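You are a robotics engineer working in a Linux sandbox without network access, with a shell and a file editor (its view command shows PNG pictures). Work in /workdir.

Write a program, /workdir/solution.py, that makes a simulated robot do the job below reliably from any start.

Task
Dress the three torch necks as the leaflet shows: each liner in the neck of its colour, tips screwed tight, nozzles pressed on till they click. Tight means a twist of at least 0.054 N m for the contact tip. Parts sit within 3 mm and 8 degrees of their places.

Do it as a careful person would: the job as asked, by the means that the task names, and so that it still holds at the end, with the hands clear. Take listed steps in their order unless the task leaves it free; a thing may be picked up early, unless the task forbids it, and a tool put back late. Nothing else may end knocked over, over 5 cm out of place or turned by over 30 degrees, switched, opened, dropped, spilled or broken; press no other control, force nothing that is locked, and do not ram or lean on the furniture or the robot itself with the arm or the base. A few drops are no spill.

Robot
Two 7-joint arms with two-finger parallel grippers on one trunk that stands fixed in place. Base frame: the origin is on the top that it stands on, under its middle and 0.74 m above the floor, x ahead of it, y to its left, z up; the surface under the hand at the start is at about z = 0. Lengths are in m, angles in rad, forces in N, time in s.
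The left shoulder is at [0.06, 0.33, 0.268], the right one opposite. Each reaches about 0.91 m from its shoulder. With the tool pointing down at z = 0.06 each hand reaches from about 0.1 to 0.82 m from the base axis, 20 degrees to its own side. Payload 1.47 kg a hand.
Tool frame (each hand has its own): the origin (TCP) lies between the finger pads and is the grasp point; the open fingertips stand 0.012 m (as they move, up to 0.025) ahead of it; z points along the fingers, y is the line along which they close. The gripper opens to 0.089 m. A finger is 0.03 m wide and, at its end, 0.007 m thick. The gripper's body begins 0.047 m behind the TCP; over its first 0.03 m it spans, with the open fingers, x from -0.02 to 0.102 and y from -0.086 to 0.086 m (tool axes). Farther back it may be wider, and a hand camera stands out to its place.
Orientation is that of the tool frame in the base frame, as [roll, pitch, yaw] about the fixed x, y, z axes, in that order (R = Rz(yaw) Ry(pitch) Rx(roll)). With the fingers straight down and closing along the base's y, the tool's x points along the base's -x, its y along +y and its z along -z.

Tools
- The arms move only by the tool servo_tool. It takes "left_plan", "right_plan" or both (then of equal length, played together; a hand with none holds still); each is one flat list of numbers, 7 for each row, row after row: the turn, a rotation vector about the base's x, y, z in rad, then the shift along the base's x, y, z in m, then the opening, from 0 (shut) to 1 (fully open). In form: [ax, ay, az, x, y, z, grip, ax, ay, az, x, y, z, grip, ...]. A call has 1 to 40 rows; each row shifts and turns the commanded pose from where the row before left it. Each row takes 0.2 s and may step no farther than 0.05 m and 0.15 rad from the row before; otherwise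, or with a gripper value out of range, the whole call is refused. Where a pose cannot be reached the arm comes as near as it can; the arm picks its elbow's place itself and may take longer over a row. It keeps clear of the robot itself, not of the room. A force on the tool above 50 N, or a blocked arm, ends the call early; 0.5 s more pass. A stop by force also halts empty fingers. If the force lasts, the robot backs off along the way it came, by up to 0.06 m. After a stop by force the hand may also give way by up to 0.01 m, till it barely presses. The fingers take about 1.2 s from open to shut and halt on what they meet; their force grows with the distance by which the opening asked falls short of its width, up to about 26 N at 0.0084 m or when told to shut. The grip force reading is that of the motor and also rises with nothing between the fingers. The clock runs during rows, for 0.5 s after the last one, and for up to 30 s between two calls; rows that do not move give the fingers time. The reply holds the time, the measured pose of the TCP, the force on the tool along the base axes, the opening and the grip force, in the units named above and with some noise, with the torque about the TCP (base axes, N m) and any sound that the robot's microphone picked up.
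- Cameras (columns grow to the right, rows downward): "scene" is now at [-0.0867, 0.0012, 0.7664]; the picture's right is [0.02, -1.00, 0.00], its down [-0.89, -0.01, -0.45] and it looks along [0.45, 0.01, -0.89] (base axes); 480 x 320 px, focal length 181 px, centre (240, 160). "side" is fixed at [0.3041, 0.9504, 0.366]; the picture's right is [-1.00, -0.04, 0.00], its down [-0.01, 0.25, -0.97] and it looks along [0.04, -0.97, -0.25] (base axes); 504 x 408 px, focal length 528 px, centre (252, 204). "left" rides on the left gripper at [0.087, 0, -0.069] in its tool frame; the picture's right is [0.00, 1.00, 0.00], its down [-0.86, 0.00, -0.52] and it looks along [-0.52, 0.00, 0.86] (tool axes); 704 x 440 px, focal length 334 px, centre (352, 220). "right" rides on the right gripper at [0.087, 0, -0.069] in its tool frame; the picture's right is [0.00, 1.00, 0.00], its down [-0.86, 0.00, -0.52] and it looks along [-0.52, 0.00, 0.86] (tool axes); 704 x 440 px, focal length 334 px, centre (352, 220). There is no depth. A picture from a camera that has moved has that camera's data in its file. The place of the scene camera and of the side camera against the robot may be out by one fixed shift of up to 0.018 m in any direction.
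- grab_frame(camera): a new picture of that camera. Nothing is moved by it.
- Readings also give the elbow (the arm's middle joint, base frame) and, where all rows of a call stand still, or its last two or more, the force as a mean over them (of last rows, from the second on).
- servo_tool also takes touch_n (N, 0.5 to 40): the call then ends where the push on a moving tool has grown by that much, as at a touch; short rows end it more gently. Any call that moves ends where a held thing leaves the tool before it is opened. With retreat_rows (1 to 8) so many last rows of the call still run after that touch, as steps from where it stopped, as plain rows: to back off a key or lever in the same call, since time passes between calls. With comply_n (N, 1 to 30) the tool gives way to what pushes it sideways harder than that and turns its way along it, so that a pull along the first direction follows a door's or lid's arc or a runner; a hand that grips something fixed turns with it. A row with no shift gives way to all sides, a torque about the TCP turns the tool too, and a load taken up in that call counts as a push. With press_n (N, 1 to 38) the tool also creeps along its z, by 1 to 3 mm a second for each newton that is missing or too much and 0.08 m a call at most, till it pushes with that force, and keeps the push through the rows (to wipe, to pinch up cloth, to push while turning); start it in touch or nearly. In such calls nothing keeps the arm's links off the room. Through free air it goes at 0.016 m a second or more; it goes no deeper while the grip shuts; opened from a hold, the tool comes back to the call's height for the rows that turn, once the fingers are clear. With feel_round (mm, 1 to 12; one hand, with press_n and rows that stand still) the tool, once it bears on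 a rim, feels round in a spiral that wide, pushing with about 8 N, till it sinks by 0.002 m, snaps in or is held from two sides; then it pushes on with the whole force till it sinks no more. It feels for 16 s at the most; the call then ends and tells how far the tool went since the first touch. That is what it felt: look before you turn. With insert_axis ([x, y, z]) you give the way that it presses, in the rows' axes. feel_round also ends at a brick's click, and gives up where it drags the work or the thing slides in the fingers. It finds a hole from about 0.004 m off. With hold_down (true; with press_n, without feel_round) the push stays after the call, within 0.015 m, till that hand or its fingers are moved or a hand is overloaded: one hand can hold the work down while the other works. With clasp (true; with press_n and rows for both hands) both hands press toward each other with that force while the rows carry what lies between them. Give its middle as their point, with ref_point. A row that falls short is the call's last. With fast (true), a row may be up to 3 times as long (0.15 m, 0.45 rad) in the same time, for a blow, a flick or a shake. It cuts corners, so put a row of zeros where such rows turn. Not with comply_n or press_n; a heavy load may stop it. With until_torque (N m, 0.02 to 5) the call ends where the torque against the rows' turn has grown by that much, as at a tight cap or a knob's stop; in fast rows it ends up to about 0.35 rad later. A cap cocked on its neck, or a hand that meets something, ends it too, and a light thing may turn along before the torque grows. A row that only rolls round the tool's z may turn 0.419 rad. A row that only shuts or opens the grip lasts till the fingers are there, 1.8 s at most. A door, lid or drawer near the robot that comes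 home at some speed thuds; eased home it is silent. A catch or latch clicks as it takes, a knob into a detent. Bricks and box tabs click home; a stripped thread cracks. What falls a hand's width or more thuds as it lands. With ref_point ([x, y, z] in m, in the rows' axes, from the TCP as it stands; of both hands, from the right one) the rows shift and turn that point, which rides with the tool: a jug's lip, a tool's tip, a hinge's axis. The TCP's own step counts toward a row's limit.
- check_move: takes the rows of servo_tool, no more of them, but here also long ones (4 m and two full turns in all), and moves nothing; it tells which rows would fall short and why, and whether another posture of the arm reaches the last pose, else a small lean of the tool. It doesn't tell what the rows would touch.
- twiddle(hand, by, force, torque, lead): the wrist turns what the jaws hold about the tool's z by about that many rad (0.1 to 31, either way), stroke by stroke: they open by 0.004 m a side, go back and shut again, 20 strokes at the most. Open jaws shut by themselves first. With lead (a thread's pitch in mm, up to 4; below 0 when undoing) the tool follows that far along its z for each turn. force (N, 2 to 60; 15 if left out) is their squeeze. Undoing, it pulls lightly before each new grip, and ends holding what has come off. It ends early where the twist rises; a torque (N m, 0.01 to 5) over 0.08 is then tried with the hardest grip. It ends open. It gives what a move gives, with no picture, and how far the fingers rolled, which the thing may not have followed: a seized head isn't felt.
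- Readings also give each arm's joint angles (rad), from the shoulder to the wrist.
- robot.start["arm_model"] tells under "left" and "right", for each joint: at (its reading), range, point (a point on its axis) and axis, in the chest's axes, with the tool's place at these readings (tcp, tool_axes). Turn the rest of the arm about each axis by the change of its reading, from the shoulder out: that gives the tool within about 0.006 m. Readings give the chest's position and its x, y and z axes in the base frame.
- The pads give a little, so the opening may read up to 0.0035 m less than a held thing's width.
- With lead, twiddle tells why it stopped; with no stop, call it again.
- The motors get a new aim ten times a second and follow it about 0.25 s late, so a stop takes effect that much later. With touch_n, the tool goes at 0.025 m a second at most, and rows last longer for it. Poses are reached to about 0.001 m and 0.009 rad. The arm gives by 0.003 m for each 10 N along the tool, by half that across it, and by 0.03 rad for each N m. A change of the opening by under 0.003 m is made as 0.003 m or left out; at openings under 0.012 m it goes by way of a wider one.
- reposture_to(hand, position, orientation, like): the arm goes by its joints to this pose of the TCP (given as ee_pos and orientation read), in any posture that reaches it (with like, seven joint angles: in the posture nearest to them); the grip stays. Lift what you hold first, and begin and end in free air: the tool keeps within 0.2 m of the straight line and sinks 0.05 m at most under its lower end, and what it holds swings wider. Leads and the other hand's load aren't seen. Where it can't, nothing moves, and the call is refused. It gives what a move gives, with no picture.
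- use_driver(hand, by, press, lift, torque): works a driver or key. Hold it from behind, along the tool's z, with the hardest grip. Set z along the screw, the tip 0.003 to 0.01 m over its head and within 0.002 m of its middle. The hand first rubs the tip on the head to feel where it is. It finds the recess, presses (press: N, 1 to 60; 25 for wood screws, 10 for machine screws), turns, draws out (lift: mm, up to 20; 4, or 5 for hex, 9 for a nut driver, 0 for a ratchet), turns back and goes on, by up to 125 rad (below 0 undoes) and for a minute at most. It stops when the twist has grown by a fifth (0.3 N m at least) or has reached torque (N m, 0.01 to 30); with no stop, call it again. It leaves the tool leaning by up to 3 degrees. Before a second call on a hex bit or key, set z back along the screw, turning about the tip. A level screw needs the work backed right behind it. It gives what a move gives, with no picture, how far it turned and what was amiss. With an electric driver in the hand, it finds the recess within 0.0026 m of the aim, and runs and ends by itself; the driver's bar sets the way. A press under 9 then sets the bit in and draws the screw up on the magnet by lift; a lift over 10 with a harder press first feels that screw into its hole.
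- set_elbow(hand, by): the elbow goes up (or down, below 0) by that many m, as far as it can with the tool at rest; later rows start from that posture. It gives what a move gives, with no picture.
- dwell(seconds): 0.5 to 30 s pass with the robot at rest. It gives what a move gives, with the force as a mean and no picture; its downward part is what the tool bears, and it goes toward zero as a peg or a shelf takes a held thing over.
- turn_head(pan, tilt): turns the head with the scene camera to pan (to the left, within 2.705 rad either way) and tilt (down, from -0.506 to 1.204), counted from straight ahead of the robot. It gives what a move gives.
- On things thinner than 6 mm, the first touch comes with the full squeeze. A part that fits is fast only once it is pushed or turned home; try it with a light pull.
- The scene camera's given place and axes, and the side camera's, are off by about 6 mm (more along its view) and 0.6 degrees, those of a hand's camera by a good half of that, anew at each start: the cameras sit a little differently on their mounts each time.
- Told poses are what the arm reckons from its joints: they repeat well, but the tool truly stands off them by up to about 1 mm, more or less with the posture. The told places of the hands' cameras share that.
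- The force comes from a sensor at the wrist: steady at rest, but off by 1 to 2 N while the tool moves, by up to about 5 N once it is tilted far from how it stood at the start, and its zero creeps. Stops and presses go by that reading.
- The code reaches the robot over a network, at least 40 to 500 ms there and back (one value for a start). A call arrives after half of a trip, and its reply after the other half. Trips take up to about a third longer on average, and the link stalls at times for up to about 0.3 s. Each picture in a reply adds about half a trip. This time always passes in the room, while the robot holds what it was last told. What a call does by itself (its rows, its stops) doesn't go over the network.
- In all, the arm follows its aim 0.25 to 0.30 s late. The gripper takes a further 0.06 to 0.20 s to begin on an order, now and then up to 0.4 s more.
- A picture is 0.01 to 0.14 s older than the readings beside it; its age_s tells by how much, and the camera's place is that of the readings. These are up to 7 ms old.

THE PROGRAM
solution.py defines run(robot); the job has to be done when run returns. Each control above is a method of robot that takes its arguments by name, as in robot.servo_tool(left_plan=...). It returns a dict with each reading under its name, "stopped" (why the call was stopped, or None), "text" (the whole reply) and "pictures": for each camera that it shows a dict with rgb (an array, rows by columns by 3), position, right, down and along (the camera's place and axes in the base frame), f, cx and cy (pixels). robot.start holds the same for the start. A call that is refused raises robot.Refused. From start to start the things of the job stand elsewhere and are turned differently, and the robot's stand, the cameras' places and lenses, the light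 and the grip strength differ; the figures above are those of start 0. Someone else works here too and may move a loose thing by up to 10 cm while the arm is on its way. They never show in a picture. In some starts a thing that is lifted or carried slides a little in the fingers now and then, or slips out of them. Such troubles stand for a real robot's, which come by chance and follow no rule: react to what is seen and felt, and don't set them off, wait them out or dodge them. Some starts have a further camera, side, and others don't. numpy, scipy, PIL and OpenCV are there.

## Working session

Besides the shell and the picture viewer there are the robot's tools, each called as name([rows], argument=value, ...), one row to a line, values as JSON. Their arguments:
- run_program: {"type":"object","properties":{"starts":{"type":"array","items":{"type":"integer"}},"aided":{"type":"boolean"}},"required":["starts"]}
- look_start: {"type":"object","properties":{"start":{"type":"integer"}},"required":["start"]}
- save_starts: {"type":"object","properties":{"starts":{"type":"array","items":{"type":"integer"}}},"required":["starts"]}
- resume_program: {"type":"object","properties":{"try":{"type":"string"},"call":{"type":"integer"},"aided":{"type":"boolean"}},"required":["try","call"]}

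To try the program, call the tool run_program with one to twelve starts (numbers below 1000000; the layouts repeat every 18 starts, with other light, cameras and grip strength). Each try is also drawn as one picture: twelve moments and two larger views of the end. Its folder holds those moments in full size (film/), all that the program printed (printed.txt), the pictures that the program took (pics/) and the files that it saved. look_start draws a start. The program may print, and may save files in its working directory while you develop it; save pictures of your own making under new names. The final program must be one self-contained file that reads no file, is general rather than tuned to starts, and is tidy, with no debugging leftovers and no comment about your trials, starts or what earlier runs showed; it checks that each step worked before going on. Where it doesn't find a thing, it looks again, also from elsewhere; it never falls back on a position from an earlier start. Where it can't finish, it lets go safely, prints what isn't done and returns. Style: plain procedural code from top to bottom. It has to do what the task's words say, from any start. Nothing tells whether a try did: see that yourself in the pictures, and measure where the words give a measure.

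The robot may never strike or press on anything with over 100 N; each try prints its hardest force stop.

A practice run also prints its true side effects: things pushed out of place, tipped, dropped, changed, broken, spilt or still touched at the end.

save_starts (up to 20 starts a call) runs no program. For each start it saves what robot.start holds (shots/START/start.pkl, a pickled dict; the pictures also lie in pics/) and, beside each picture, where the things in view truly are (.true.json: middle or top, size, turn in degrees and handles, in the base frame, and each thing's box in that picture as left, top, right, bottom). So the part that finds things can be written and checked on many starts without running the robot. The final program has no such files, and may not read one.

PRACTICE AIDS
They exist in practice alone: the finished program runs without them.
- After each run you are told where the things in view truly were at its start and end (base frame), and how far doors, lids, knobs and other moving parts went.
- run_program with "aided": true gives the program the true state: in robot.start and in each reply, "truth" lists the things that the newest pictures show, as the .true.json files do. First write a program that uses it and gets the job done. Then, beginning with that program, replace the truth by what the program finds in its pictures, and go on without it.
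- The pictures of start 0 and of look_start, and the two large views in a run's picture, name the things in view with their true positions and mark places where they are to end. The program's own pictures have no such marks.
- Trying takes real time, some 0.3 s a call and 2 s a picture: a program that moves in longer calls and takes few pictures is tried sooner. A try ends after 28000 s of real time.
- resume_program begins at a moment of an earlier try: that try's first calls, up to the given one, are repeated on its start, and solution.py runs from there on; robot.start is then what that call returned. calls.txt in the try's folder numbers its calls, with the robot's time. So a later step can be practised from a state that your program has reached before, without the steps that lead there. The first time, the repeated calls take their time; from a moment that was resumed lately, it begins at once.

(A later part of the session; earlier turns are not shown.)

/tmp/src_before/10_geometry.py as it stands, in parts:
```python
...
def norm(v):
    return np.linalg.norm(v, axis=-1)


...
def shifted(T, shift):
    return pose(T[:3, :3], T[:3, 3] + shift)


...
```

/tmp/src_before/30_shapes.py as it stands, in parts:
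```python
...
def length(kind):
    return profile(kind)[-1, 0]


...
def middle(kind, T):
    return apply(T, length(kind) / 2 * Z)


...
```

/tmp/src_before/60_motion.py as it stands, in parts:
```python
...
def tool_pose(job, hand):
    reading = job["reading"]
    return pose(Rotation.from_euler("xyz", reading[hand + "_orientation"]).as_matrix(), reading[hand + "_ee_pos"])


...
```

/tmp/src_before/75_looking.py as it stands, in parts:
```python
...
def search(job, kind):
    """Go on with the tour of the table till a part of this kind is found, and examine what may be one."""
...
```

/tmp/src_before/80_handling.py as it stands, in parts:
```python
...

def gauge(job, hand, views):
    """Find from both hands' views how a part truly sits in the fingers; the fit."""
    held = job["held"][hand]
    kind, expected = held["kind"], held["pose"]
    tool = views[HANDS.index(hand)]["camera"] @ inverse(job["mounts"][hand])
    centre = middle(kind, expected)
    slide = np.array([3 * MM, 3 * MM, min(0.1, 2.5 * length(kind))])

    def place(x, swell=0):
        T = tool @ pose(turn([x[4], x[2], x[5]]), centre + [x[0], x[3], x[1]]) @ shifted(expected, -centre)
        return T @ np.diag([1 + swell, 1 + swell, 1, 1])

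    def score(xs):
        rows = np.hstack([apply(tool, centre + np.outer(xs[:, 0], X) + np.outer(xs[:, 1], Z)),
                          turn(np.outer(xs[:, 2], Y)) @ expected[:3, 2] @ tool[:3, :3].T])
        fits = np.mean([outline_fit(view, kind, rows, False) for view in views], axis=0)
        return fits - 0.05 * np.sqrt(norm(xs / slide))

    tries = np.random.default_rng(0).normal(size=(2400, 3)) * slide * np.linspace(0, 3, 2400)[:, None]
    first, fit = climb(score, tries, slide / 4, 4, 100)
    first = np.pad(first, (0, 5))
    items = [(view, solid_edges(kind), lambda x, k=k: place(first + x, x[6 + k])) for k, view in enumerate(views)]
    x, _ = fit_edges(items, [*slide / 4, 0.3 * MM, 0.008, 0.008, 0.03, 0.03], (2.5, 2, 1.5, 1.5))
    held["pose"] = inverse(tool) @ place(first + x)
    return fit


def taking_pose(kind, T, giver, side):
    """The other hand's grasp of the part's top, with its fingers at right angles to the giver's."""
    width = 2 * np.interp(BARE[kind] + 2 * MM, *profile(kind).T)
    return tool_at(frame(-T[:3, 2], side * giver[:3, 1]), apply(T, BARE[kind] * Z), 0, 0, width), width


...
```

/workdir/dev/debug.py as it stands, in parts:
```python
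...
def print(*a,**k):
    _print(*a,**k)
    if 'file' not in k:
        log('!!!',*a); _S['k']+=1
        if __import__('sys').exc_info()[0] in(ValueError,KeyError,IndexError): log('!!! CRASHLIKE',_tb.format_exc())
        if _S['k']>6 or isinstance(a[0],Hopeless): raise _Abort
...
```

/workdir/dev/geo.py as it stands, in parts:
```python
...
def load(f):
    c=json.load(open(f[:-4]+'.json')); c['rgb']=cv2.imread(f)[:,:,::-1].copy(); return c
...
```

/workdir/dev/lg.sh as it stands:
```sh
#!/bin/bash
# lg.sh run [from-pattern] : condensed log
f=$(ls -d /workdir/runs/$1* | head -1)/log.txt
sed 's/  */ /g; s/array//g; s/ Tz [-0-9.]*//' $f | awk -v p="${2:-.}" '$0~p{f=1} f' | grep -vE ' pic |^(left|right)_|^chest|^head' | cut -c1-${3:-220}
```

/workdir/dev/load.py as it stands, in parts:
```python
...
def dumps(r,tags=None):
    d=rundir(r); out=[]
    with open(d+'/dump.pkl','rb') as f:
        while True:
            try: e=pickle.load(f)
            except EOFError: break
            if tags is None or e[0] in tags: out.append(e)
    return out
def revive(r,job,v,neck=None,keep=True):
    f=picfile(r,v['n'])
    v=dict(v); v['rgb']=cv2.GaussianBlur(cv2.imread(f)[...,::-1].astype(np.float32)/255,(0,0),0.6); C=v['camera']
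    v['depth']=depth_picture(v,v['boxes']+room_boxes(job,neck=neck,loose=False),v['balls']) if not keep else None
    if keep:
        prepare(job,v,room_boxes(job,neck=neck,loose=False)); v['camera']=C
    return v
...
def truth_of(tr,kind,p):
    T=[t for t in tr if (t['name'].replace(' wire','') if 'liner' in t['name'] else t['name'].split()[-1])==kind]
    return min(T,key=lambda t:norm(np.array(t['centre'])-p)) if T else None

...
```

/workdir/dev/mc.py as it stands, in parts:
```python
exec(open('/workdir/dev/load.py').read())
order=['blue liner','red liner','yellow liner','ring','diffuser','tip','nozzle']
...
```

```bash
cd /workdir; dev/lg.sh 033 'set_on' 250 | grep -v 'repos' | head -90
```

```text
set_on left red
 gauge fit 0.35 in tool [-1.3 0.2 51.4] [-0.006 -0.007 -1. ] moved [-1. 0.2 -0.6] foot [ 339.7 -149.9 175.4] [ 0.014 -0.005 1. ] bias {'l': ([-0.9, -0.6, -0.1]), 'r': ([-4.1, 1.4, -2.3])} | truth d=[-0.1 0.1 1.6] tilt 0 yaw 100.0 z [0.177, 0.231]
 587 servo l 1194.5 [ 339.2 -149.5 210.9] F [-0.1, 0.2, -0.2] w 0.0256 {'touch_n': 5} e [ 0.2 0. -0.8] [2. 4. 4.] 
 gauge fit 0.38 in tool [-1.6 0.2 51. ] [ 0.007 -0.007 -1. ] moved [-0.3 0. -0.4] foot [ 340.1 -149.6 159.8] [-0.008 -0.005 1. ] bias {'l': ([-0.7, -0.4, -0.1]), 'r': ([-4.2, 1.5, -2.4])} | truth d=[-0.9 -0.3 1.2] tilt 1 yaw 100.0 z [0.161, 0.215]
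 591 servo l 1196.4 [ 339.5 -149.4 211.2] F [0.0, 0.4, -0.4] w 0.0256 {'touch_n': 5} e [ 0.3 0.3 -0.1] [-2. 4. 3.] 
 592 servo l 1203.7 [ 339.4 -149.7 164.6] F [0.4, 0.4, -0.3] w 0.0256 {'touch_n': 3} e [ 0.2 -0. 5.3] [-2. 4. 2.] ['stopped in row 33 (left hand): the force on the tool changed by as much as was asked; the commanded pose now l']
 lowered to [ 339.7 -150.2 113.5] | truth d=[-0.7 0.2 27.5] tilt 2 yaw 100.0 z [0.114, 0.169]
 593 servo l 1205.0 [ 339.4 -149.8 164.6] F [0.3, 0.0, 0.1] w 0.038 e [ 0.2 -0.1 -0. ] [-2. 4. 2.] 
finish left nozzle red
 594 servo l 1206.6 [ 339.3 -149.4 218.2] F [0.1, 0.3, 0.1] w 0.038 e [0.1 0.3 0.2] [-2. 4. 4.] 
 lift 8.9 | truth d=[-0.7 0. 10. ] tilt 2 yaw 100.0 z [0.114, 0.169]
push_home left nozzle red 0.008919771400878015
 597 servo l 1209.5 [ 340.8 -149.1 203.2] F [0.1, -0.1, 0.2] w 0.038 {'touch_n': 6} e [ 0.2 0.6 -0.6] [-1. 7. 4.] 
 598 servo l 1211.0 [ 340.9 -149.7 203.7] F [-0.4, 0.2, 0.0] w 0.0061 e [ 0.3 -0. -0.1] [-3. -3. 4.] 
 599 servo l 1213.5 [ 341.2 -149.9 191.2] F [0.1, 0.1, 0.3] w 0.0061 {'touch_n': 3} e [ 0.6 -0.2 10.3] [-3. -3. 4.] ['stopped in row 9 (left hand): the force on the tool changed by as much as was asked; the commanded pose now li']
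 600 servo l 1214.8 [ 341.2 -150.1 191. ] F [0.3, 0.3, 3.1] w 0.0061 {'touch_n': 15} e [ 0.6 -0.4 1.8] [-4. -4. 4.] 
 601 servo l 1216.0 [ 341. -149.5 190.5] F [0.2, 0.6, 4.1] w 0.0061 {'touch_n': 15} e [ 0.4 -0. 3.3] [-6. -5. 3.] 
 602 servo l 1217.3 [ 342.1 -150.2 189. ] F [0.0, 1.0, 5.7] w 0.0061 {'touch_n': 15} e [ 1.3 -0.3 3.8] [-6. -5. 3.] 
 603 servo l 1218.5 [ 341.2 -150.4 188.7] F [0.4, 0.6, 6.8] w 0.0057 {'touch_n': 15} e [ 1.3 -0.8 5.5] [-8. -6. 3.] 
 604 servo l 1219.8 [ 341.5 -150.1 187.7] F [0.4, 1.3, 9.1] w 0.0061 {'touch_n': 15} e [ 1.6 -1. 6.5] [-7. -8. 2.] 
 605 servo l 1221.1 [ 341.6 -150.1 187.4] F [0.3, 1.3, 11.8] w 0.0061 {'touch_n': 15} e [ 2. -1.2 8.2] [-9. -9. 2.] 
 606 servo l 1222.3 [ 341.6 -149.8 186.7] F [0.1, 1.6, 12.9] w 0.0057 {'touch_n': 15} e [ 2.4 -1.1 9.5] [-11. -9. 2.] 
 607 servo l 1224.2 [ 342. -149. 182.4] F [1.1, 2.8, 11.2] w 0.0044 {'touch_n': 15} e [ 3.2 -0.2 7.2] [-4. -5. -1.] ['heard: snap']
 608 servo l 1226.2 [ 339. -148.3 205.2] F [0.1, 0.4, -0.1] w 0.0053 e [ 0.2 0.5 -0. ] [-4. -1. 1.] 
 609 servo l 1227.8 [ 339. -148.3 205. ] F [0.2, 0.3, 0.1] w 0.0403 e [ 0.2 0.5 -0.2] [-4. -1. 1.] 
 610 servo l 1228.9 [ 339.1 -148.2 217.8] F [0.2, 0.4, -0.1] w 0.0403 e [ 0.3 0.6 -0.4] [-4. -1. 1.] 
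 lift 0.3 | truth d=[0.3 0. 0. ] tilt 1 yaw 100.0 z [0.104, 0.158]
 613 servo l 1233.8 [ 340.5 -149.2 157.5] F [0.1, 0.1, 0.1] w 0.0403 {'touch_n': 6} e [ 0. 0.4 -0.7] [-4. 1. 1.] 
 614 servo l 1235.2 [ 340.5 -149.5 157.8] F [-0.1, -1.0, 0.0] w 0.0256 e [ 0. 0.1 -0.4] [-4. 1. 1.] 
 gripped | truth d=[0.3 0. 0. ] tilt 1 yaw 100.0 z [0.104, 0.158]
 616 servo l 1236.7 [ 340.4 -149. 157.8] F [1.7, -5.8, 0.2] w 0.0256 {'touch_n': 15} e [ 0.4 -2.3 -0.4] [-11. -2. 2.] 
 shifted [0, 3, 0] | truth d=[0.3 0. 0. ] tilt 1 yaw 100.0 z [0.104, 0.158]
 618 servo l 1238.7 [ 340.4 -149. 157.8] F [0.2, 0.1, 0.0] w 0.0397 e [ 0.4 -2.3 -0.4] [-13. -2. 2.] 
 released | truth d=[0.3 0. 0. ] tilt 1 yaw 100.0 z [0.104, 0.158]
 620 servo l 1239.7 [ 340.5 -149.2 157.8] F [-0.1, 0.2, 0.0] w 0.0397 {'touch_n': 6} e [ 0. 0.4 -0.4] [-2. 3. 2.] 
 621 servo l 1241.2 [ 340.5 -149.3 157.8] F [-0.1, -0.3, -0.1] w 0.0256 e [ 0. 0.3 -0.4] [-2. 3. 2.] 
 gripped | truth d=[0.3 0. 0. ] tilt 1 yaw 100.0 z [0.104, 0.158]
 623 servo l 1242.3 [ 340.5 -149.3 157.8] F [0.3, 0.0, -0.1] w 0.0256 {'touch_n': 15} e [ 0. 0.3 -0.4] [-2. 3. 2.] 
 shifted [0, 0, 0] | truth d=[0.3 0. 0. ] tilt 1 yaw 100.0 z [0.104, 0.158]
 625 servo l 1243.8 [ 340.4 -149.3 157.7] F [-0.1, 0.3, 0.1] w 0.0397 e [-0.1 0.3 -0.5] [-2. 3. 2.] 
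 released | truth d=[0.3 0. 0. ] tilt 1 yaw 100.0 z [0.104, 0.158]
 627 servo l 1244.9 [ 340.5 -149.3 157.7] F [-0.2, 0.2, -0.2] w 0.0397 {'touch_n': 6} e [ 0. 0.3 -0.5] [-2. 3. 2.] 
 628 servo l 1246.4 [ 340.5 -149.3 157.7] F [0.0, 0.4, -0.3] w 0.0256 e [ 0. 0.3 -0.5] [-2. 3. 2.] 
 gripped | truth d=[0.3 0. 0. ] tilt 1 yaw 100.0 z [0.104, 0.158]
 630 servo l 1247.8 [ 340.3 -149.3 157.7] F [3.4, 0.1, 0.0] w 0.0256 {'touch_n': 15} e [ 2.8 0.8 -0.5] [-2. -0. 2.] 
 shifted [3, 0, 0] | truth d=[0.3 0. 0. ] tilt 1 yaw 100.0 z [0.104, 0.159]
 632 servo l 1249.3 [ 338.2 -149.8 157.8] F [0.0, 0.3, 0.0] w 0.0397 e [ 0.7 0.3 -0.4] [-4. -1. 2.] 
 released | truth d=[0.3 0. 0. ] tilt 1 yaw 100.0 z [0.104, 0.159]
 634 servo l 1250.4 [ 340.4 -149.3 157.6] F [0.1, 0.0, -0.1] w 0.0397 {'touch_n': 6} e [-0.1 0.3 -0.6] [-2. -0. 2.] 
 635 servo l 1251.9 [ 340.4 -149.3 157.5] F [0.0, 0.3, 0.5] w 0.0256 e [-0.1 0.3 -0.7] [-2. -0. 2.] 
 gripped | truth d=[0.3 0. 0. ] tilt 1 yaw 100.0 z [0.104, 0.159]
 637 servo l 1253.0 [ 340.4 -149.3 157.5] F [-0.1, 0.3, 0.3] w 0.0256 {'touch_n': 15} e [-0.1 0.3 -0.7] [-2. -0. 2.] 
 shifted [0, 0, 0] | truth d=[0.3 0. 0. ] tilt 1 yaw 100.0 z [0.104, 0.159]
 639 servo l 1254.4 [ 340.4 -149.3 157.5] F [0.0, 0.0, -0.2] w 0.0397 e [-0.1 0.3 -0.7] [-2. -0. 2.] 
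 released | truth d=[0.3 0. 0. ] tilt 1 yaw 100.0 z [0.104, 0.159]
===== nozzle yellow after call 640 cpu 33 wall 1090
pick nozzle
!!! 'right_grip_width'; trying again
!!! CRASHLIKE Traceback (most recent call last):
 File "solution.py", line 2144, in dress
 hand, doubts = fetch(job, kind), 1
 ~~~~~^^^^^^^^^^^
 File "solution.py", line 2102, in fetch
 pick(job, kind)
 ~~~~^^^^^^^^^^^
 File "solution.py", line 2256, in g
 r=f(*a,**k)
 File "solution.py", line 1680, in pick
 part, grasp = choose_grasp(job, wanted)
 ~~~~~~~~~~~~^^^^^^^^^^^^^
 File "solution.py", line 1644, in choose_grasp
 plans = [(part, plan_grasp(job, part)) for part in believed(job, kind)]
 ~~~~~~~~~~^^^^^^^^^^^
 File "solution.py", line 2256, in g
 r=f(*a,**k)
 File "solution.py", line 1357, in plan_grasp
 body = arm_body(job, other(hand), job["park"][other(hand)])
 File "solution.py", line 998, in arm_body
 return placed(tool, hand_boxes(job, hand)), centres, arm["radii"]
 ~~~~~~~~~~^^^^^^^^^^^
 File "solution.py", line 974, in hand_boxes
 return gripper_boxes(opening(job, hand) if width is None else width) + load
 ~~~~~~~^^^^^^^^^^^
 File "solution.py", line 963, in opening
 return job["reading"][hand + "_grip_width"]
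 ~~~~~~~~~~~~~~^^^^^^^^^^^^^^^^^^^^^^
KeyError: 'right_grip_width'

make_safe
!!! CRASH Traceback (most recent call last):
```

```bash
cd /workdir; cat dev/load.py; sed -n 1,200p src/40_vision.py
```

```text
import pickle,glob,time,json,sys,os
for f in sorted(glob.glob('/workdir/src/*.py')): exec(compile(open(f).read(),f,'exec'))
np.set_printoptions(suppress=True,linewidth=200)
def mvec(M):
    D=inverse(CAMERA)@M; return (np.r_[D[:3,3],rotvec(D[:3,:3])]*1000).round(2)
def mount_of(m):
    m=np.array(m)*1e-3
    return CAMERA@pose(turn(m[3:]),m[:3])
def truths(layout):
    T={}
    for f in glob.glob(f'/workdir/shots/{layout%18}/pics/*.true.json'):
        for t in json.load(open(f))['things']: T[(t['name'],tuple(t['centre']))]=t
    out=[]
    for t in T.values():
        n=t['name']; k=n.replace(' wire','') if 'liner' in n else n.split()[-1]
        if k=='leaflet': out.append((k,t)); continue
        a=heading(np.radians(t['yaw'])) if t['tilt']>45 else Z
        out.append((k,pose(frame(a,X if a[2] else Z),np.array(t['centre'])-a*length(k)/2)))
    return out
def bgr(view,sc=1): return cv2.resize((np.clip(view['rgb'][...,::-1],0,1)*255).astype(np.uint8),None,fx=sc,fy=sc,interpolation=cv2.INTER_CUBIC)
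def dots(im,uv,sc=1,col=(0,0,255),r=0):
    for u in (np.reshape(uv,(-1,2))+.5)*sc-.5:
        if abs(u).max()<1e4: cv2.circle(im,(int(round(u[0])),int(round(u[1]))),r,col,-1)
def drawbox(im,view,b,sc=1,col=(0,255,0)):
    T,h=b; C=np.array([[i,j,k] for i in(-1,1) for j in(-1,1) for k in(-1,1)])
    P=apply(T,C*h)
    if apply(inverse(view['camera']),P)[:,2].min()<.01: return
    uv=project(view,P)
    for i in range(8):
        for j in range(i):
            if abs(C[i]-C[j]).sum()==2: cv2.line(im,tuple(((uv[i]*sc+.5)).astype(int)),tuple((uv[j]*sc+.5).astype(int)),col,1,cv2.LINE_AA)
def tile(ims,cols):
    h=max(i.shape[0] for i in ims); w=max(i.shape[1] for i in ims); M=np.zeros((-(-len(ims)//cols)*h,cols*w,3),np.uint8)
    for k,i in enumerate(ims): M[k//cols*h:k//cols*h+i.shape[0],k%cols*w:k%cols*w+i.shape[1]]=i
    return M
def fake_job(layout,dressed=()):
    st=pickle.load(open(f'/workdir/shots/{layout}/start.pkl','rb')); arms={k:arm_model(st,k) for k in HANDS}
    tr=truths(layout); nb=[T for k,T in tr if k=='blue liner'][0][:3,3]*[1,1,0]; N=nb+[-.065,-.25,0]; lf=[T for k,T in tr if k=='leaflet'][0]
    necks={'blue':N+.085*Y,'red':N,'yellow':N-.085*Y}; T=pose(p=N)
    F=[box(T,[-0.025,-0.137,0],[0.061,0.137,0.006]),box(T,[-0.007,-0.12,0],[0.046,0.12,0.032])]+[box(T @ pose(p=[x, y, 0]), [-0.007, -0.007, 0], [0.007, 0.007, 0.011]) for x, y in product((-0.014, 0.05), (-0.126, 0.126))]+[box(pose(p=f),[-0.009,-0.013,0],[0.038,0.013,0.07]) for f in necks.values()]
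    a=np.radians(lf['yaw']+90); TL=pose(turn(a*Z),np.array(lf['centre'])*[1,1,0]-.0965*heading(a))@pose(turn((LEAFLET_LEAN-np.pi/2)*Y))
    F+=bound_boxes(N)+[box(pose(p=nb),[-.017,-.076,0],[.017,.076,.022]),box(TL,[-.004,-.216,-.17],[LEAFLET_SLANT+.008,.216,.004])]
    job={'reading':dict(st),'arms':arms,'held':{h:None for h in HANDS},'necks':necks,'dressed':{c:list(dressed) for c in necks},'stand':stand_boxes(arms),'furniture':F,
      'parts':[{'kind':k,'pose':T,'fit':1} for k,T in tr if k!='leaflet'],'goal':{},'failed':{h:[] for h in HANDS},'random':np.random.default_rng(0),'bias':{h:np.zeros(3) for h in HANDS},'park':{h:park_posture(arms[h]) for h in HANDS}}
    for h in HANDS: put(job,h,job['park'][h])
    return job
def put(job,h,q):
    T=tool_poses(job['arms'][h],q)[0]; job['reading'].update({h+'_joint angles':q,h+'_ee_pos':T[:3,3],h+'_orientation':Rotation.from_matrix(T[:3,:3]).as_euler('xyz')})
def rundir(r): return glob.glob(f'/workdir/runs/{r}*')[0]
def dumps(r,tags=None):
    d=rundir(r); out=[]
    with open(d+'/dump.pkl','rb') as f:
        while True:
            try: e=pickle.load(f)
            except EOFError: break
            if tags is None or e[0] in tags: out.append(e)
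    return out
def revive(r,job,v,neck=None,keep=True):
    f=picfile(r,v['n'])
    v=dict(v); v['rgb']=cv2.GaussianBlur(cv2.imread(f)[...,::-1].astype(np.float32)/255,(0,0),0.6); C=v['camera']
    v['depth']=depth_picture(v,v['boxes']+room_boxes(job,neck=neck,loose=False),v['balls']) if not keep else None
    if keep:
        prepare(job,v,room_boxes(job,neck=neck,loose=False)); v['camera']=C
    return v
def crop(v,pt,half=45,sc=3,marks=()):
    im=bgr(v,sc)
    for P,col in marks: dots(im,project(v,P),sc,col)
    u=((project(v,pt)+.5)*sc).astype(int); H=half*sc
    im=cv2.copyMakeBorder(im,H,H,H,H,0); u=np.clip(u,0,[im.shape[1]-2*H,im.shape[0]-2*H])
    return im[u[1]:u[1]+2*H,u[0]:u[0]+2*H][::-1,::-1].copy()
def label(im,t): cv2.putText(im,str(t),(2,12),0,.42,(0,255,255),1); return im
def truth_of(tr,kind,p):
    T=[t for t in tr if (t['name'].replace(' wire','') if 'liner' in t['name'] else t['name'].split()[-1])==kind]
    return min(T,key=lambda t:norm(np.array(t['centre'])-p)) if T else None

_PF={}
def picfile(r,n):
    if r not in _PF:
        d=rundir(r); ns=[int(l.split()[0]) for l in open(d+'/log.txt') if l.split()[1:2]==['pic']]
        fs=sorted([f for f in glob.glob(d+'/pics/*.png') if not os.path.basename(f).startswith('000')],key=lambda f:int(os.path.basename(f).split('_')[0]))
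        _PF[r]=dict(zip(ns,fs[len(fs)-len(ns):]))
    return _PF[r][n]

def renew(job,r):
    """give a dumped job the present arm model"""
    lay=int(rundir(r).split('start')[-1])%18; old=job['arms']
    for h in HANDS:
        a=old[h]; st={'arm_model':{h:{'point':a['points'],'axis':a['axes'],'tool_axes':a['tool'][:3,:3].T,'tcp':a['tool'][:3,3],'at':a['at'],'range':a['range']}},'chest axes':np.eye(3),'chest position':np.zeros(3)}
        old[h]=arm_model(st,h)
    job['stand']=stand_boxes(old); return job


# ---------------------------------------------------------------- pictures and edges

CAMERA = pose(turn(-0.54314 * Y) @ turn(np.pi / 2 * Z), [0.08665, 0, -0.0697])


def make_view(picture, mount, width):
    """A hand camera's picture with the camera's and the tool's pose."""
    axes = turn(rotvec(np.array([picture["right"], picture["down"], picture["along"]]).T))
    tool = pose(axes, picture["position"]) @ inverse(CAMERA)
    rgb = cv2.GaussianBlur(np.asarray(picture["rgb"], np.float32) / 255, (0, 0), 0.6)
    return {"rgb": rgb, "tool": tool, "camera": tool @ mount, "width": width, "f": picture["f"],
            "centre": np.array([picture["cx"], picture["cy"]]) - 0.5,
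            "depth": np.full(rgb.shape[:2], 9, np.float32)}


def eye(view):
    return view["camera"][:3, 3]


def project(view, points):
    q = apply(inverse(view["camera"]), points)
    return q[..., :2] / np.maximum(q[..., 2:], 1e-3) * view["f"] + view["centre"]


def rays(view, uv):
    flat = (np.asarray(uv) - view["centre"]) / view["f"]
    return unit(np.concatenate([flat, np.ones_like(flat[..., :1])], -1) @ view["camera"][:3, :3].T)


def on_level(view, uv, height):
    """Where the lines of sight through these pixels meet a level plane."""
    along = rays(view, uv)
    return eye(view) + along * (height - eye(view)[2]) / np.minimum(along[..., 2:], -1e-3)


def in_picture(view, uv, border=3):
    return ((uv > border) & (uv < 2 * view["centre"] - border)).all(-1)


def sample(image, uv, how=cv2.INTER_LINEAR):
    flat = np.clip(uv, -9, 9999).astype(np.float32).reshape(-1, 2)
    maps = np.resize(flat, (len(flat) // 256 + 1, 256, 2))
    values = cv2.remap(image, maps, None, how, borderMode=cv2.BORDER_REPLICATE)
    return values.reshape(-1, *image.shape[2:])[:len(flat)].reshape(np.shape(uv)[:-1] + image.shape[2:])


def depth_picture(view, boxes, balls=()):
    """For each pixel, how far away the nearest of these things is."""
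    rows, columns = view["rgb"].shape[:2]
    pixels = grid(np.arange(1, rows, 2) - 0.5, np.arange(1, columns, 2) - 0.5)[..., ::-1]
    directions = rays(view, pixels)
    depth = np.full(pixels.shape[:2], np.inf, np.float32)
    for T, half in boxes:
        uv = project(view, apply(T, grid(*[[-1, 1]] * 3).reshape(-1, 3) * half)) / 2
        low, high = np.clip([uv.min(0) - 1, uv.max(0) + 2], 0, 9999).astype(int)
        patch = np.s_[low[1]:high[1], low[0]:high[0]]
        depth[patch] = np.minimum(depth[patch], box_hits(eye(view), directions[patch], T, half))
    for centre, size in balls:
        depth = np.minimum(depth, ball_hits(eye(view), directions, centre, size))
    depth = cv2.erode(np.minimum(depth, 9).astype(np.float32), np.ones((3, 3), np.uint8))
    return cv2.resize(depth, (columns, rows), interpolation=cv2.INTER_NEAREST)


def in_sight(view, points):
    """Which points lie in the picture and are hidden by nothing known."""
    uv = project(view, points)
    return in_picture(view, uv) & (norm(points - eye(view)) < sample(view["depth"], uv, cv2.INTER_NEAREST) + 2 * MM)


def image_edges(view, points, tangents):
    """Pixels of edge points, and the directions across the edges there."""
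    uv = project(view, points)
    along = unit(project(view, points + tangents * 1e-4) - uv)
    return uv, along[..., ::-1] * [1, -1]


def find_edges(view, uv, normals, reach):
    """How far along each normal the likeliest edge lies, and how strong it is."""
    steps = np.arange(-reach - 1, reach + 1.01, 0.5)
    line = uv[:, None] + steps[None, :, None] * normals[:, None]
    along = (normals[:, ::-1] * [1, -1])[:, None]
    values = sum(sample(view["rgb"], line + k * along, cv2.INTER_CUBIC) for k in (-1, 0, 1)) / 3
    slope = norm(values[:, 2:] - values[:, :-2])
    steps = steps[1:-1]
    peak = (slope[:, 1:-1] >= slope[:, :-2]) & (slope[:, 1:-1] >= slope[:, 2:])
    merit = peak * np.sqrt(slope[:, 1:-1]) * np.exp(-0.7 * (steps[1:-1] / reach) ** 2)
    best = merit.argmax(1) + 1
    a, b, c = (slope[np.arange(len(uv)), best + k] for k in (-1, 0, 1))
    return steps[best] + 0.5 * np.clip(0.5 * (a - c) / (a - 2 * b + c - 1e-9), -1, 1), b * (merit.max(1) > 0)


def fit_edges(items, spread, reaches):
    """Adjust unknowns, expected near zero within `spread`, till the items' edges lie on those in the pictures.

    An item is a view, a function that gives its edges for a pose, and a function that gives its pose for the
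    unknowns. Returns the unknowns and, for each item, the share of its edges that were found.
    """
    spread = np.array(spread, float)
    x = np.zeros(len(spread))
    for reach in reaches:
        slopes, offsets, weights, counts = [np.zeros((0, len(x)))], [[]], [[]], []
        for view, edges, place in items:
            T = place(x * spread)
            points, tangents = edges(view, T)
            counts.append(len(points))
            if len(points):
                uv, normals = image_edges(view, apply(T, points), tangents @ T[:3, :3].T)
                offset, strength = find_edges(view, uv, normals, reach)
                moved = [project(view, apply(place((x + 0.01 * d) * spread), points)) for d in np.eye(len(x))]
                slopes.append(((np.array(moved) - uv) * normals).sum(-1).T / 0.01)
                offsets.append(offset)
                weights.append(np.clip(strength / 0.04 - 0.3, 0, 1))
        J, offset, weight = np.vstack(slopes), np.concatenate(offsets), np.concatenate(weights)
        step = np.zeros(len(x))
        for _ in range(6):
            w = weight / (1 + ((offset - J @ step) / (0.2 + 0.25 * reach)) ** 2) ** 2
            step = np.linalg.solve(J.T @ (w[:, None] * J) + np.eye(len(x)), J.T @ (w * offset) - x)
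        x += step
    found = np.split(weight * (np.abs(offset - J @ step) < 0.9), np.cumsum(counts)[:-1])
    return x * spread, [share.sum() / max(len(share), 12) for share in found]


def finger_edges(view, _):
    """Straight edges of the two fingers that the hand's own camera sees against the room."""
    lines = [((16, 7, -16.9), (16, 7, -5.4), 16), ((16, 2.8, -2.93), (16, 5.8, -2.93), 5),
             ((9, 0, -1.97), (-9, 0, -1.97), 16), ((-14.15, 0, -8), (-14.15, 0, -30), 16)]
    if view["width"] < 0.06:
        lines += [((7.9, 13, -11.9), (7.9, 11.5, -11.9), 5), ((7.9, 14, -13.9), (7.9, 14, -25.9), 16)]
    tip = [0, view["width"] / 2, finger_end(view["width"])]
    points = np.vstack([np.linspace(a, b, n) for a, b, n in lines]) * MM + tip
    tangents = np.vstack([np.tile(unit(np.subtract(b, a)), (n, 1)) for a, b, n in lines])
    return np.vstack([points, points * [1, -1, 1]]), np.vstack([tangents, tangents * [1, -1, 1]])


def camera_mount(views):
    """Where the camera truly sits on its hand, from the fingers' edges in views taken with the told mount."""
    def mount(x):
        return CAMERA @ pose(turn(x[3:]), x[:3])

    def contrast(x):
        total = 0
        for view in views:
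            T = view["camera"] @ inverse(mount(x))
            points, tangents = finger_edges(view, T)
            uv, normals = image_edges(view, apply(T, points), tangents @ T[:3, :3].T)
            inner, outer = np.sort([sample(view["rgb"], uv + k * normals).max(-1) for k in (-3, 3)], axis=0)
            total += np.clip(np.log((outer + 0.02) / (inner + 0.02)), 0, 0.7).mean()
        return total

    shifts = np.arange(-8, 8.1, 1.6) * MM
    first = max((np.array([a, b, c, 0, 0, 0]) for a in shifts for b in shifts for c in shifts[1::2]), key=contrast)
    items = [(view, finger_edges, lambda x, view=view: view["camera"] @ inverse(mount(first + x))) for view in views]
    x, found = fit_edges(items, [0.01] * 3 + [0.01] * 3, (5, 4, 3, 2, 1.5, 1.5))
    return mount(first + x), np.mean(found)
```

```bash
cd /workdir; for d in runs/02[468]_*; do awk '/===== /{k=$2} /set_on/{n=0;on=1} /finish/{on=0} k=="nozzle"&&on&&/gauge fit/{n++; print}' $d/log.txt | sed 's/  */ /g; s/bias.*|//' | python3 -c "
import sys,re,numpy as np
o=[]
for l in sys.stdin:
    a=re.findall(r'\[([^\]]*)\]',l); ax=np.array(a[4].split(),float); t=re.search(r'tilt (\d+)',l)
    o.append('%.0f/%s'%(np.degrees(np.hypot(*ax[:2])),t and t.group(1)))
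print('$d',' '.join(o))"; done
```

```text
runs/024_start19 1/0 0/0 0/0 0/0 0/0 1/0 0/1
runs/024_start27 1/1 0/1 3/1 1/2 0/0 0/0
runs/024_start47 1/0 0/1 1/0 0/1 1/0 0/0
runs/024_start54 1/1 0/0 1/0 0/0 1/1 1/1
runs/024_start57 2/0 0/2 0/0 0/1 1/1 0/1
runs/024_start58 1/0 0/1 2/0 0/2 0/1 0/0
runs/024_start59 1/0 0/1 1/1 0/1 0/0 0/0
runs/024_start60 0/0 1/0 1/0 0/1 1/0 1/1
runs/024_start66 0/1 0/0 0/0 0/0 1/1 0/0
runs/024_start67 1/1 0/0 0/0 0/0 1/1 0/1
runs/024_start68 1/1 1/0 0/0 0/0 0/0 0/0
runs/024_start69 0/0 0/1 1/1 0/1 1/1 1/1 0/1
runs/026_start70 1/0 0/0 1/0 0/1 1/0 0/1
runs/026_start71 1/0 0/1 1/1 0/0 0/1 1/1
runs/026_start72 2/1 0/1 1/1 0/0 2/1 0/1
runs/026_start73 2/1 1/2 1/1 1/2 1/1 1/1 1/1
runs/026_start74 1/0 1/1 1/0 0/1 1/0 0/1
runs/026_start75 3/0 0/3 1/0 0/1 1/1 0/2
runs/026_start76 1/0 0/0 1/0 0/1 2/1 0/1
runs/026_start77 1/0 0/1 1/0 0/1 1/0 0/2
runs/026_start78 1/0 0/1 3/0 0/3 1/1 0/1
runs/026_start79 1/0 0/0 0/0 0/1 5/2 1/5 4/4 0/0 2/2 0/0 6/4 1/2 2/2 0/1 2/2 0/1 1/1 0/1 0/1 0/0 0/1 0/0 0/0
runs/026_start80 0/0 0/0 1/1 0/0 2/2 0/0
runs/026_start81 1/1 0/0 0/0 0/0 1/0 0/0
runs/028_start82 
runs/028_start83 1/1 0/1 1/1 1/1 1/1 0/0
runs/028_start84 1/1 0/1 1/1 0/1 1/0 0/1
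runs/028_start85 0/0 1/0 1/1 0/0 1/1 0/0
runs/028_start86 0/0 0/0 1/0 0/2 1/0 0/0
runs/028_start87 1/1 0/0 1/1 2/1 1/0 0/1
runs/028_start88 1/1 0/1 2/0 0/2 1/0 1/1
runs/028_start89 4/0 1/4 1/0 0/1 2/0 0/1
runs/028_start90 3/1 2/3 0/1 0/1 1/1 0/1
runs/028_start91 2/0 0/1 1/0 0/1 1/1 0/0
runs/028_start92 1/0 0/0 1/0 0/0 0/0 0/0
runs/028_start93 6/1 0/5 0/1 0/0 1/1 0/1
```

```bash
cd /workdir; cat > dev/t.py <<'E'
exec(open('/workdir/dev/load.py').read())
import copy,inspect as I
src=open('/workdir/src/80_handling.py').read(); src=src[src.index('def gauge'):src.index('def taking_pose')]
G={}
for s in (0.1,0.04,0.02):
    exec(src.replace('min(0.1, 2.5 * length(kind))',str(s)).replace('def gauge','def g_')); G[s]=g_
for r in sys.argv[1:]:
    first=True; last=-99
    for tag,n,(job,hand,views),tr in dumps(r,['gauge']):
        H=job['held'][hand]
        if H['kind']!='nozzle' or H['use']!='fit': continue
        new=n-last>8; last=n
        if not new: continue
        colour=min(job['necks'],key=lambda c:norm((job['necks'][c]-tool_pose(job,hand)[:3,3])[:2]))
        vs=[revive(r,job,v,colour) for v in views]; out=[]
        for s,g in G.items():
            j=copy.deepcopy(job); fit=g(j,hand,vs); T=shifted(tool_pose(j,hand),j['bias'][hand])@j['held'][hand]['pose']; c=middle('nozzle',T); t=truth_of(tr,'nozzle',c)
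            out.append('%.2f tilt %.1f d %s'%(fit,np.degrees(np.arccos(T[2,2])),((np.array(t['centre'])-c)*1000).round(1)))
        print(r,n,'true',t['tilt'],' | '.join(out),flush=True)
E
export OMP_NUM_THREADS=1; (python3 dev/t.py 028_start89 028_start93 028_start90 026_start75 026_start78 024_start27 > /tmp/a.txt 2>&1 &  python3 dev/t.py 026_start79 026_start73 028_start88 024_start58 > /tmp/b.txt 2>&1; wait); cat /tmp/a.txt /tmp/b.txt
```

```text
028_start89 532 true 0 0.39 tilt 4.2 d [-0.6  0.4  1.8] | 0.37 tilt 0.6 d [-1.4  0.3  1.1] | 0.37 tilt 0.1 d [-1.1  0.4  1.3]
028_start89 585 true 0 0.32 tilt 1.2 d [-0.3  0.7  1. ] | 0.32 tilt 1.1 d [-0.3  0.7  0.9] | 0.32 tilt 0.4 d [-0.3  0.7  1.1]
028_start89 674 true 0 0.29 tilt 1.8 d [1.  0.7 2.3] | 0.29 tilt 1.6 d [1.  0.7 2.4] | 0.28 tilt 0.8 d [0.9 0.8 3. ]
028_start93 569 true 1 0.35 tilt 5.7 d [-0.8 -0.5  0.2] | 0.35 tilt 1.5 d [-3.2 -0.5 -0.7] | 0.34 tilt 0.8 d [-2.5 -0.5 -0.7]
028_start93 672 true 1 0.36 tilt 0.5 d [-0.7 -0.5 -0.2] | 0.37 tilt 0.4 d [-0.7 -0.5 -0.2] | 0.36 tilt 0.4 d [-0.7 -0.5 -0.2]
028_start93 732 true 1 0.36 tilt 0.7 d [-1.7 -0.4 -0.1] | 0.36 tilt 0.7 d [-1.8 -0.4 -0.1] | 0.36 tilt 0.6 d [-1.8 -0.4 -0.1]
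028_start90 549 true 1 0.39 tilt 3.1 d [2.8 0.2 0.1] | 0.37 tilt 1.1 d [ 2.3 -0.  -0.1] | 0.35 tilt 0.7 d [2.9 0.2 0.1]
028_start90 629 true 1 0.36 tilt 0.3 d [ 1.4 -0.9 -0.1] | 0.36 tilt 0.3 d [ 1.4 -0.9 -0.1] | 0.36 tilt 0.3 d [ 1.4 -0.9 -0.1]
028_start90 702 true 1 0.38 tilt 1.2 d [1.9 0.6 0.6] | 0.37 tilt 1.2 d [1.9 0.6 0.6] | 0.37 tilt 1.1 d [2.  0.6 0.6]
026_start75 663 true 0 0.41 tilt 2.6 d [-1.5 -0.2  0.8] | 0.40 tilt 1.0 d [-2.3 -0.2  0.3] | 0.40 tilt 0.6 d [-2.5 -0.2  0.2]
026_start75 738 true 0 0.35 tilt 0.8 d [-0.8 -0.3  0. ] | 0.35 tilt 0.5 d [-0.8 -0.3 -0.1] | 0.35 tilt 0.2 d [-0.7 -0.2 -0.3]
026_start75 799 true 1 0.30 tilt 0.6 d [-3.4  0.2  0.3] | 0.30 tilt 0.5 d [-3.5  0.2  0.3] | 0.30 tilt 0.4 d [-3.5  0.3  0.3]
026_start78 558 true 0 0.35 tilt 1.2 d [-0.8 -1.2  0.2] | 0.35 tilt 0.2 d [-0.2 -0.9  0.2] | 0.35 tilt 0.3 d [-0.1 -0.9  0.2]
026_start78 616 true 0 0.44 tilt 3.2 d [ 1.1 -0.4 -0.1] | 0.41 tilt 1.0 d [ 2.5 -0.2 -0.1] | 0.41 tilt 0.2 d [ 1.8 -0.3 -0.4]
026_start78 698 true 1 0.43 tilt 0.9 d [ 1.8 -0.2  0.5] | 0.43 tilt 0.7 d [ 1.8 -0.2  0.5] | 0.43 tilt 0.4 d [ 1.9 -0.2  0.5]
024_start27 694 true 1 0.36 tilt 1.0 d [-2.8 -0.7 -0.2] | 0.36 tilt 0.8 d [-2.8 -0.7 -0.1] | 0.36 tilt 0.5 d [-2.3 -0.6 -0.1]
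024_start27 761 true 1 0.41 tilt 3.5 d [-1.9  0.3  0.1] | 0.40 tilt 0.6 d [-2.5  0.2 -0.3] | 0.40 tilt 0.5 d [-2.4  0.2 -0.3]
024_start27 835 true 0 0.31 tilt 0.3 d [-0.3 -0.3 -0.5] | 0.31 tilt 0.3 d [-0.3 -0.3 -0.5] | 0.31 tilt 0.3 d [-0.4 -0.3 -0.5]
026_start79 579 true 0 0.35 tilt 0.6 d [-1.1  0.1  0. ] | 0.35 tilt 0.5 d [-1.1  0.1  0.1] | 0.35 tilt 0.4 d [-1.2  0.1  0. ]
026_start79 655 true 0 0.39 tilt 0.3 d [-1.8 -0.2  0.3] | 0.39 tilt 0.2 d [-1.8 -0.2  0.3] | 0.39 tilt 0.1 d [-1.9 -0.3  0.3]
026_start79 670 true 2 0.23 tilt 5.3 d [ 0.9 -0.  -0.5] | 0.23 tilt 0.7 d [-1.6 -0.2 -0.4] | 0.23 tilt 0.7 d [-1.6 -0.2 -0.4]
026_start79 683 true 4 0.32 tilt 3.8 d [-0.   0.8 -0.5] | 0.31 tilt 1.9 d [-0.9  0.5 -0.5] | 0.30 tilt 1.0 d [-0.3  0.6 -1.4]
026_start79 706 true 2 0.31 tilt 1.7 d [-0.4 -0.7 -0.6] | 0.30 tilt 1.6 d [-0.4 -0.7 -0.6] | 0.29 tilt 1.2 d [-0.3 -0.6 -0.5]
026_start79 719 true 4 0.28 tilt 6.0 d [ 3.3 -0.3  3.2] | 0.27 tilt 6.0 d [ 3.3 -0.3  3.2] | 0.23 tilt 1.6 d [ 2.5 -1.3  3.9]
026_start79 735 true 2 0.28 tilt 2.1 d [ 0.9  0.7 -0.4] | 0.26 tilt 2.0 d [ 0.9  0.7 -0.4] | 0.26 tilt 0.2 d [ 1.  -0.1 -0.7]
026_start79 748 true 2 0.22 tilt 1.8 d [ 0.4 -0.1 -1.3] | 0.22 tilt 1.8 d [ 0.4 -0.1 -1.2] | 0.22 tilt 1.7 d [ 0.4 -0.1 -1.2]
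026_start79 762 true 1 0.23 tilt 1.1 d [-1.1 -1.2 -0.6] | 0.23 tilt 1.0 d [-1.1 -1.1 -0.6] | 0.23 tilt 0.8 d [-1.1 -1.  -0.5]
026_start79 857 true 0 0.37 tilt 0.4 d [-0.7 -1.1  0.3] | 0.37 tilt 0.3 d [-0.8 -1.1  0.2] | 0.37 tilt 0.2 d [-0.8 -1.1  0.2]
026_start79 1042 true 0 0.41 tilt 0.5 d [ 0.2 -0.8 -0.2] | 0.41 tilt 0.4 d [ 0.2 -0.8 -0.2] | 0.41 tilt 0.3 d [ 0.1 -0.9 -0.2]
026_start73 601 true 1 0.37 tilt 2.0 d [-0.1  1.1 -0.5] | 0.36 tilt 0.5 d [ 1.1  1.  -0.3] | 0.36 tilt 0.5 d [ 1.1  1.  -0.3]
026_start73 673 true 2 0.27 tilt 1.4 d [-1.7 -0.5  0.5] | 0.27 tilt 1.4 d [-1.7 -0.5  0.5] | 0.27 tilt 1.4 d [-1.7 -0.5  0.5]
026_start73 787 true 1 0.29 tilt 1.4 d [-1.  -1.9 -0.1] | 0.29 tilt 1.3 d [-1.  -1.9 -0.1] | 0.29 tilt 1.2 d [-1.  -1.9 -0.2]
028_start88 542 true 1 0.35 tilt 0.7 d [-1.7 -0.8 -0.6] | 0.35 tilt 0.4 d [-1.2 -0.5 -0.5] | 0.35 tilt 0.4 d [-1.2 -0.5 -0.6]
028_start88 593 true 0 0.39 tilt 1.5 d [ 0.2 -0.1 -0. ] | 0.39 tilt 0.1 d [ 1.1 -0.2 -0. ] | 0.39 tilt 0.1 d [ 1.1 -0.2  0. ]
028_start88 684 true 0 0.38 tilt 1.3 d [ 0.5 -0.4 -0.2] | 0.38 tilt 1.4 d [ 0.5 -0.6 -0.2] | 0.38 tilt 0.3 d [ 0.4 -1.1  0.1]
024_start58 576 true 0 0.36 tilt 0.9 d [-2.7 -0.3  0.2] | 0.36 tilt 0.7 d [-2.7 -0.3  0.1] | 0.36 tilt 0.4 d [-2.9 -0.3  0.1]
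024_start58 638 true 0 0.33 tilt 1.7 d [-1.  -1.3 -0.3] | 0.32 tilt 1.7 d [-1.  -1.3 -0.3] | 0.31 tilt 1.2 d [-0.8 -1.2 -0.2]
024_start58 699 true 1 0.38 tilt 0.4 d [-0.4 -1.5 -0. ] | 0.37 tilt 0.5 d [-0.4 -1.5 -0. ] | 0.37 tilt 0.4 d [-0.4 -1.5 -0. ]
```

```bash
cd /workdir; cat src/75_looking.py | sed -n 1,110p; grep -n "def prepare" -A32 src/*.py | cut -d- -f3- | head -60
```

```text
# ---------------------------------------------------------------- looking

# The first look round with the left hand: point looked at, the camera's bearing, rise and distance, and the opening.
SURVEY = [((0.42, 0.30), 0.0, 1.4, 0.46, OPEN), ((0.36, 0.08), 1.2, 1.25, 0.48, 0.045),
          ((0.12, 0.12), 0.0, 1.1, 0.5, 0.03), ((0.25, 0.42), -0.7, 1.2, 0.48, OPEN)]


def snap(job, hand):
    """A picture from a hand's camera, with the shapes of the robot that may hide things in it."""
    view = make_view(job["robot"].grab_frame(camera=hand)["pictures"][hand], CAMERA, opening(job, hand))
    view["hand"] = hand
    view["boxes"] = (placed(view["tool"], gripper_boxes(view["width"])[:7])
                     + placed(tool_pose(job, other(hand)), gripper_boxes(opening(job, other(hand)))))
    view["balls"] = [(centre, size + 8 * MM) for name, arm in job["arms"].items()
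                     for centre, size, link, real
                     in zip(arm_balls(arm, joints_of(job, name))[0], arm["radii"], arm["links"], arm["real"])
                     if real and (link < 5 or name != hand)]
    return view


def prepare(job, view, boxes):
    """Give a view its camera's true place and tint, and the boxes that hide things in it."""
    view["camera"], view["tint"] = view["tool"] @ job["mounts"][view["hand"]], job["tints"].get(view["hand"])
    view["depth"] = depth_picture(view, view["boxes"] + boxes, view["balls"])
    return view


def look(job, hand, neck=None):
    return prepare(job, snap(job, hand), room_boxes(job, neck=neck, loose=False))


def looking_pose(point, bearing, rise, distance):
    """The tool's pose in which its camera looks at the point from this side, this steeply and from this far."""
    along = -np.cos(rise) * heading(bearing) - np.sin(rise) * Z
    return pose(frame(along, np.cross(heading(bearing), Z)), point - distance * along) @ inverse(CAMERA)


def hidden_share(eyes, probes, boxes, balls):
    """For each eye, the share of the probe points that it can't see."""
    directions, distances = unit(probes - eyes[:, None]), norm(probes - eyes[:, None])
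    nearest = np.min([box_hits(eyes[:, None], directions, T, half) for T, half in boxes], axis=0)
    hidden = nearest < distances - 1 * MM
    for centre, size in balls:
        along = ((centre - eyes)[:, None] * directions).sum(-1)
        hidden |= (along > 0) & (along < distances) & (norm(centre - eyes)[:, None] ** 2 - along ** 2 < size ** 2)
    return hidden.mean(1)


def go_to_best(job, hand, targets, postures, costs):
    """Take the arm to the cheapest target that it has a free way to; the target's index."""
    for _ in range(4):
        k = costs.argmin()
        route = np.isfinite(costs[k]) and free_way(job, hand, postures[k])
        if route:
            follow_route(job, hand, route, targets[k])
            return k
        costs = np.where(norm(postures - postures[k]) < 0.5, np.inf, costs)
    raise Trouble(f"the {hand} arm finds no place to work from")


def rate_looks(job, hand, probes, rises, distances, liking, body, neck=None, sweep=()):
    """Poses from which a camera sees the probes, with postures and costs; `liking` rates the lines of sight."""
    point, boxes = probes.mean(0), room_boxes(job) + list(sweep)
    rows = list(product(np.arange(0, 2 * np.pi, np.pi / 12), rises, distances))
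    targets = np.array([looking_pose(point, *row) for row in rows])
    eyes = (targets @ CAMERA)[:, :3, 3]
    screens = room_boxes(job, neck=neck, loose=False) + body[0]
    costs = (8 * hidden_share(eyes, probes, screens, zip(*body[1:])) + liking(unit(eyes - point))
             + [0.4 * rises.index(rise) + 0.6 * distances.index(distance) for _, rise, distance in rows])
    return (targets, *rate_poses(job, hand, targets, costs, np.zeros(3), OPEN_GRIPPER, boxes, body, clear=0.012))


def look_at(job, point, distances=(0.22, 0.28, 0.35), shun=(), neck=None):
    """A view of the place from whichever hand has the best one, and not along the shunned lines of sight."""
    probes = point + np.vstack([0.02 * heading(np.arange(6.0)), np.zeros(3)])
    plans = {}
    for hand in HANDS:
        body = arm_body(job, other(hand), job["park"][other(hand)])
        plans[hand] = rate_looks(job, hand, probes, (1.0, 1.25, 0.75), distances, lambda sights: sum(
            (4 * ramp(sights @ sight, 0.7, 1) for sight in shun), 0 * sights[:, 0]), body, neck)
    hand = min(HANDS, key=lambda hand: plans[hand][2].min())
    park(job, other(hand))
    go_to_best(job, hand, *plans[hand])
    set_grip(job, hand, OPEN)
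    return look(job, hand, neck)


def survey(job):
    """Calibrate the hand cameras, and find the necks, the things around them and the parts."""
    views = []
    for shift in ((0, 0), (-0.05, 0.06), (0.03, -0.08)):
        for hand in HANDS:
            arm, side = job["arms"][hand], np.sign(job["arms"][hand]["foot"][1])
            park(job, other(hand))
            for spot, bearing, rise, distance, width in SURVEY:
                point = np.append(np.add(spot, shift) * [1, side], 0)
                target = looking_pose(point, side * bearing, rise, distance)[None]
                joints, reached = solve_joints(arm, target, elbow_up_seeds(arm, target, 0))
                route = reached[0] and joint_margin(arm, joints[0]) > 0.02 and free_way(job, hand, joints[0])
                if route:
                    follow_route(job, hand, route, target[0])
                    set_grip(job, hand, width)
                    views.append(snap(job, hand))
            own = [dict(view, camera=view["tool"] @ CAMERA) for view in views if view["hand"] == hand]
            job["mounts"][hand] = camera_mount(own)[0]
            job["tints"][hand] = table_tint([prepare(job, view, job["stand"]) for view in own])
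        ready = [prepare(job, dict(view), job["stand"]) for view in views]
        necks, block, leaflet = find_necks(ready), find_block(ready), find_leaflet(ready)
src/75_looking.py:23:def prepare(job, view, boxes):
    """Give a view its camera's true place and tint, and the boxes that hide things in it."""
    view["camera"], view["tint"] = view["tool"] @ job["mounts"][view["hand"]], job["tints"].get(view["hand"])
    view["depth"] = depth_picture(view, view["boxes"] + boxes, view["balls"])
    return view


def look(job, hand, neck=None):
    return prepare(job, snap(job, hand), room_boxes(job, neck=neck, loose=False))


def looking_pose(point, bearing, rise, distance):
    """The tool's pose in which its camera looks at the point from this side, this steeply and from this far."""
    along = -np.cos(rise) * heading(bearing) - np.sin(rise) * Z
    return pose(frame(along, np.cross(heading(bearing), Z)), point - distance * along) @ inverse(CAMERA)


def hidden_share(eyes, probes, boxes, balls):
    """For each eye, the share of the probe points that it can't see."""
    directions, distances = unit(probes - eyes[:, None]), norm(probes - eyes[:, None])
    nearest = np.min([box_hits(eyes[:, None], directions, T, half) for T, half in boxes], axis=0)
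    hidden = nearest < distances - 1 * MM
    for centre, size in balls:
        along = ((centre - eyes)[:, None] * directions).sum(-1)
        hidden |= (along > 0) & (along < distances) & (norm(centre - eyes)[:, None] ** 2 - along ** 2 < size ** 2)
    return hidden.mean(1)


def go_to_best(job, hand, targets, postures, costs):
    """Take the arm to the cheapest target that it has a free way to; the target's index."""
    for _ in range(4):
        k = costs.argmin()
        route = np.isfinite(costs[k]) and free_way(job, hand, postures[k])
```

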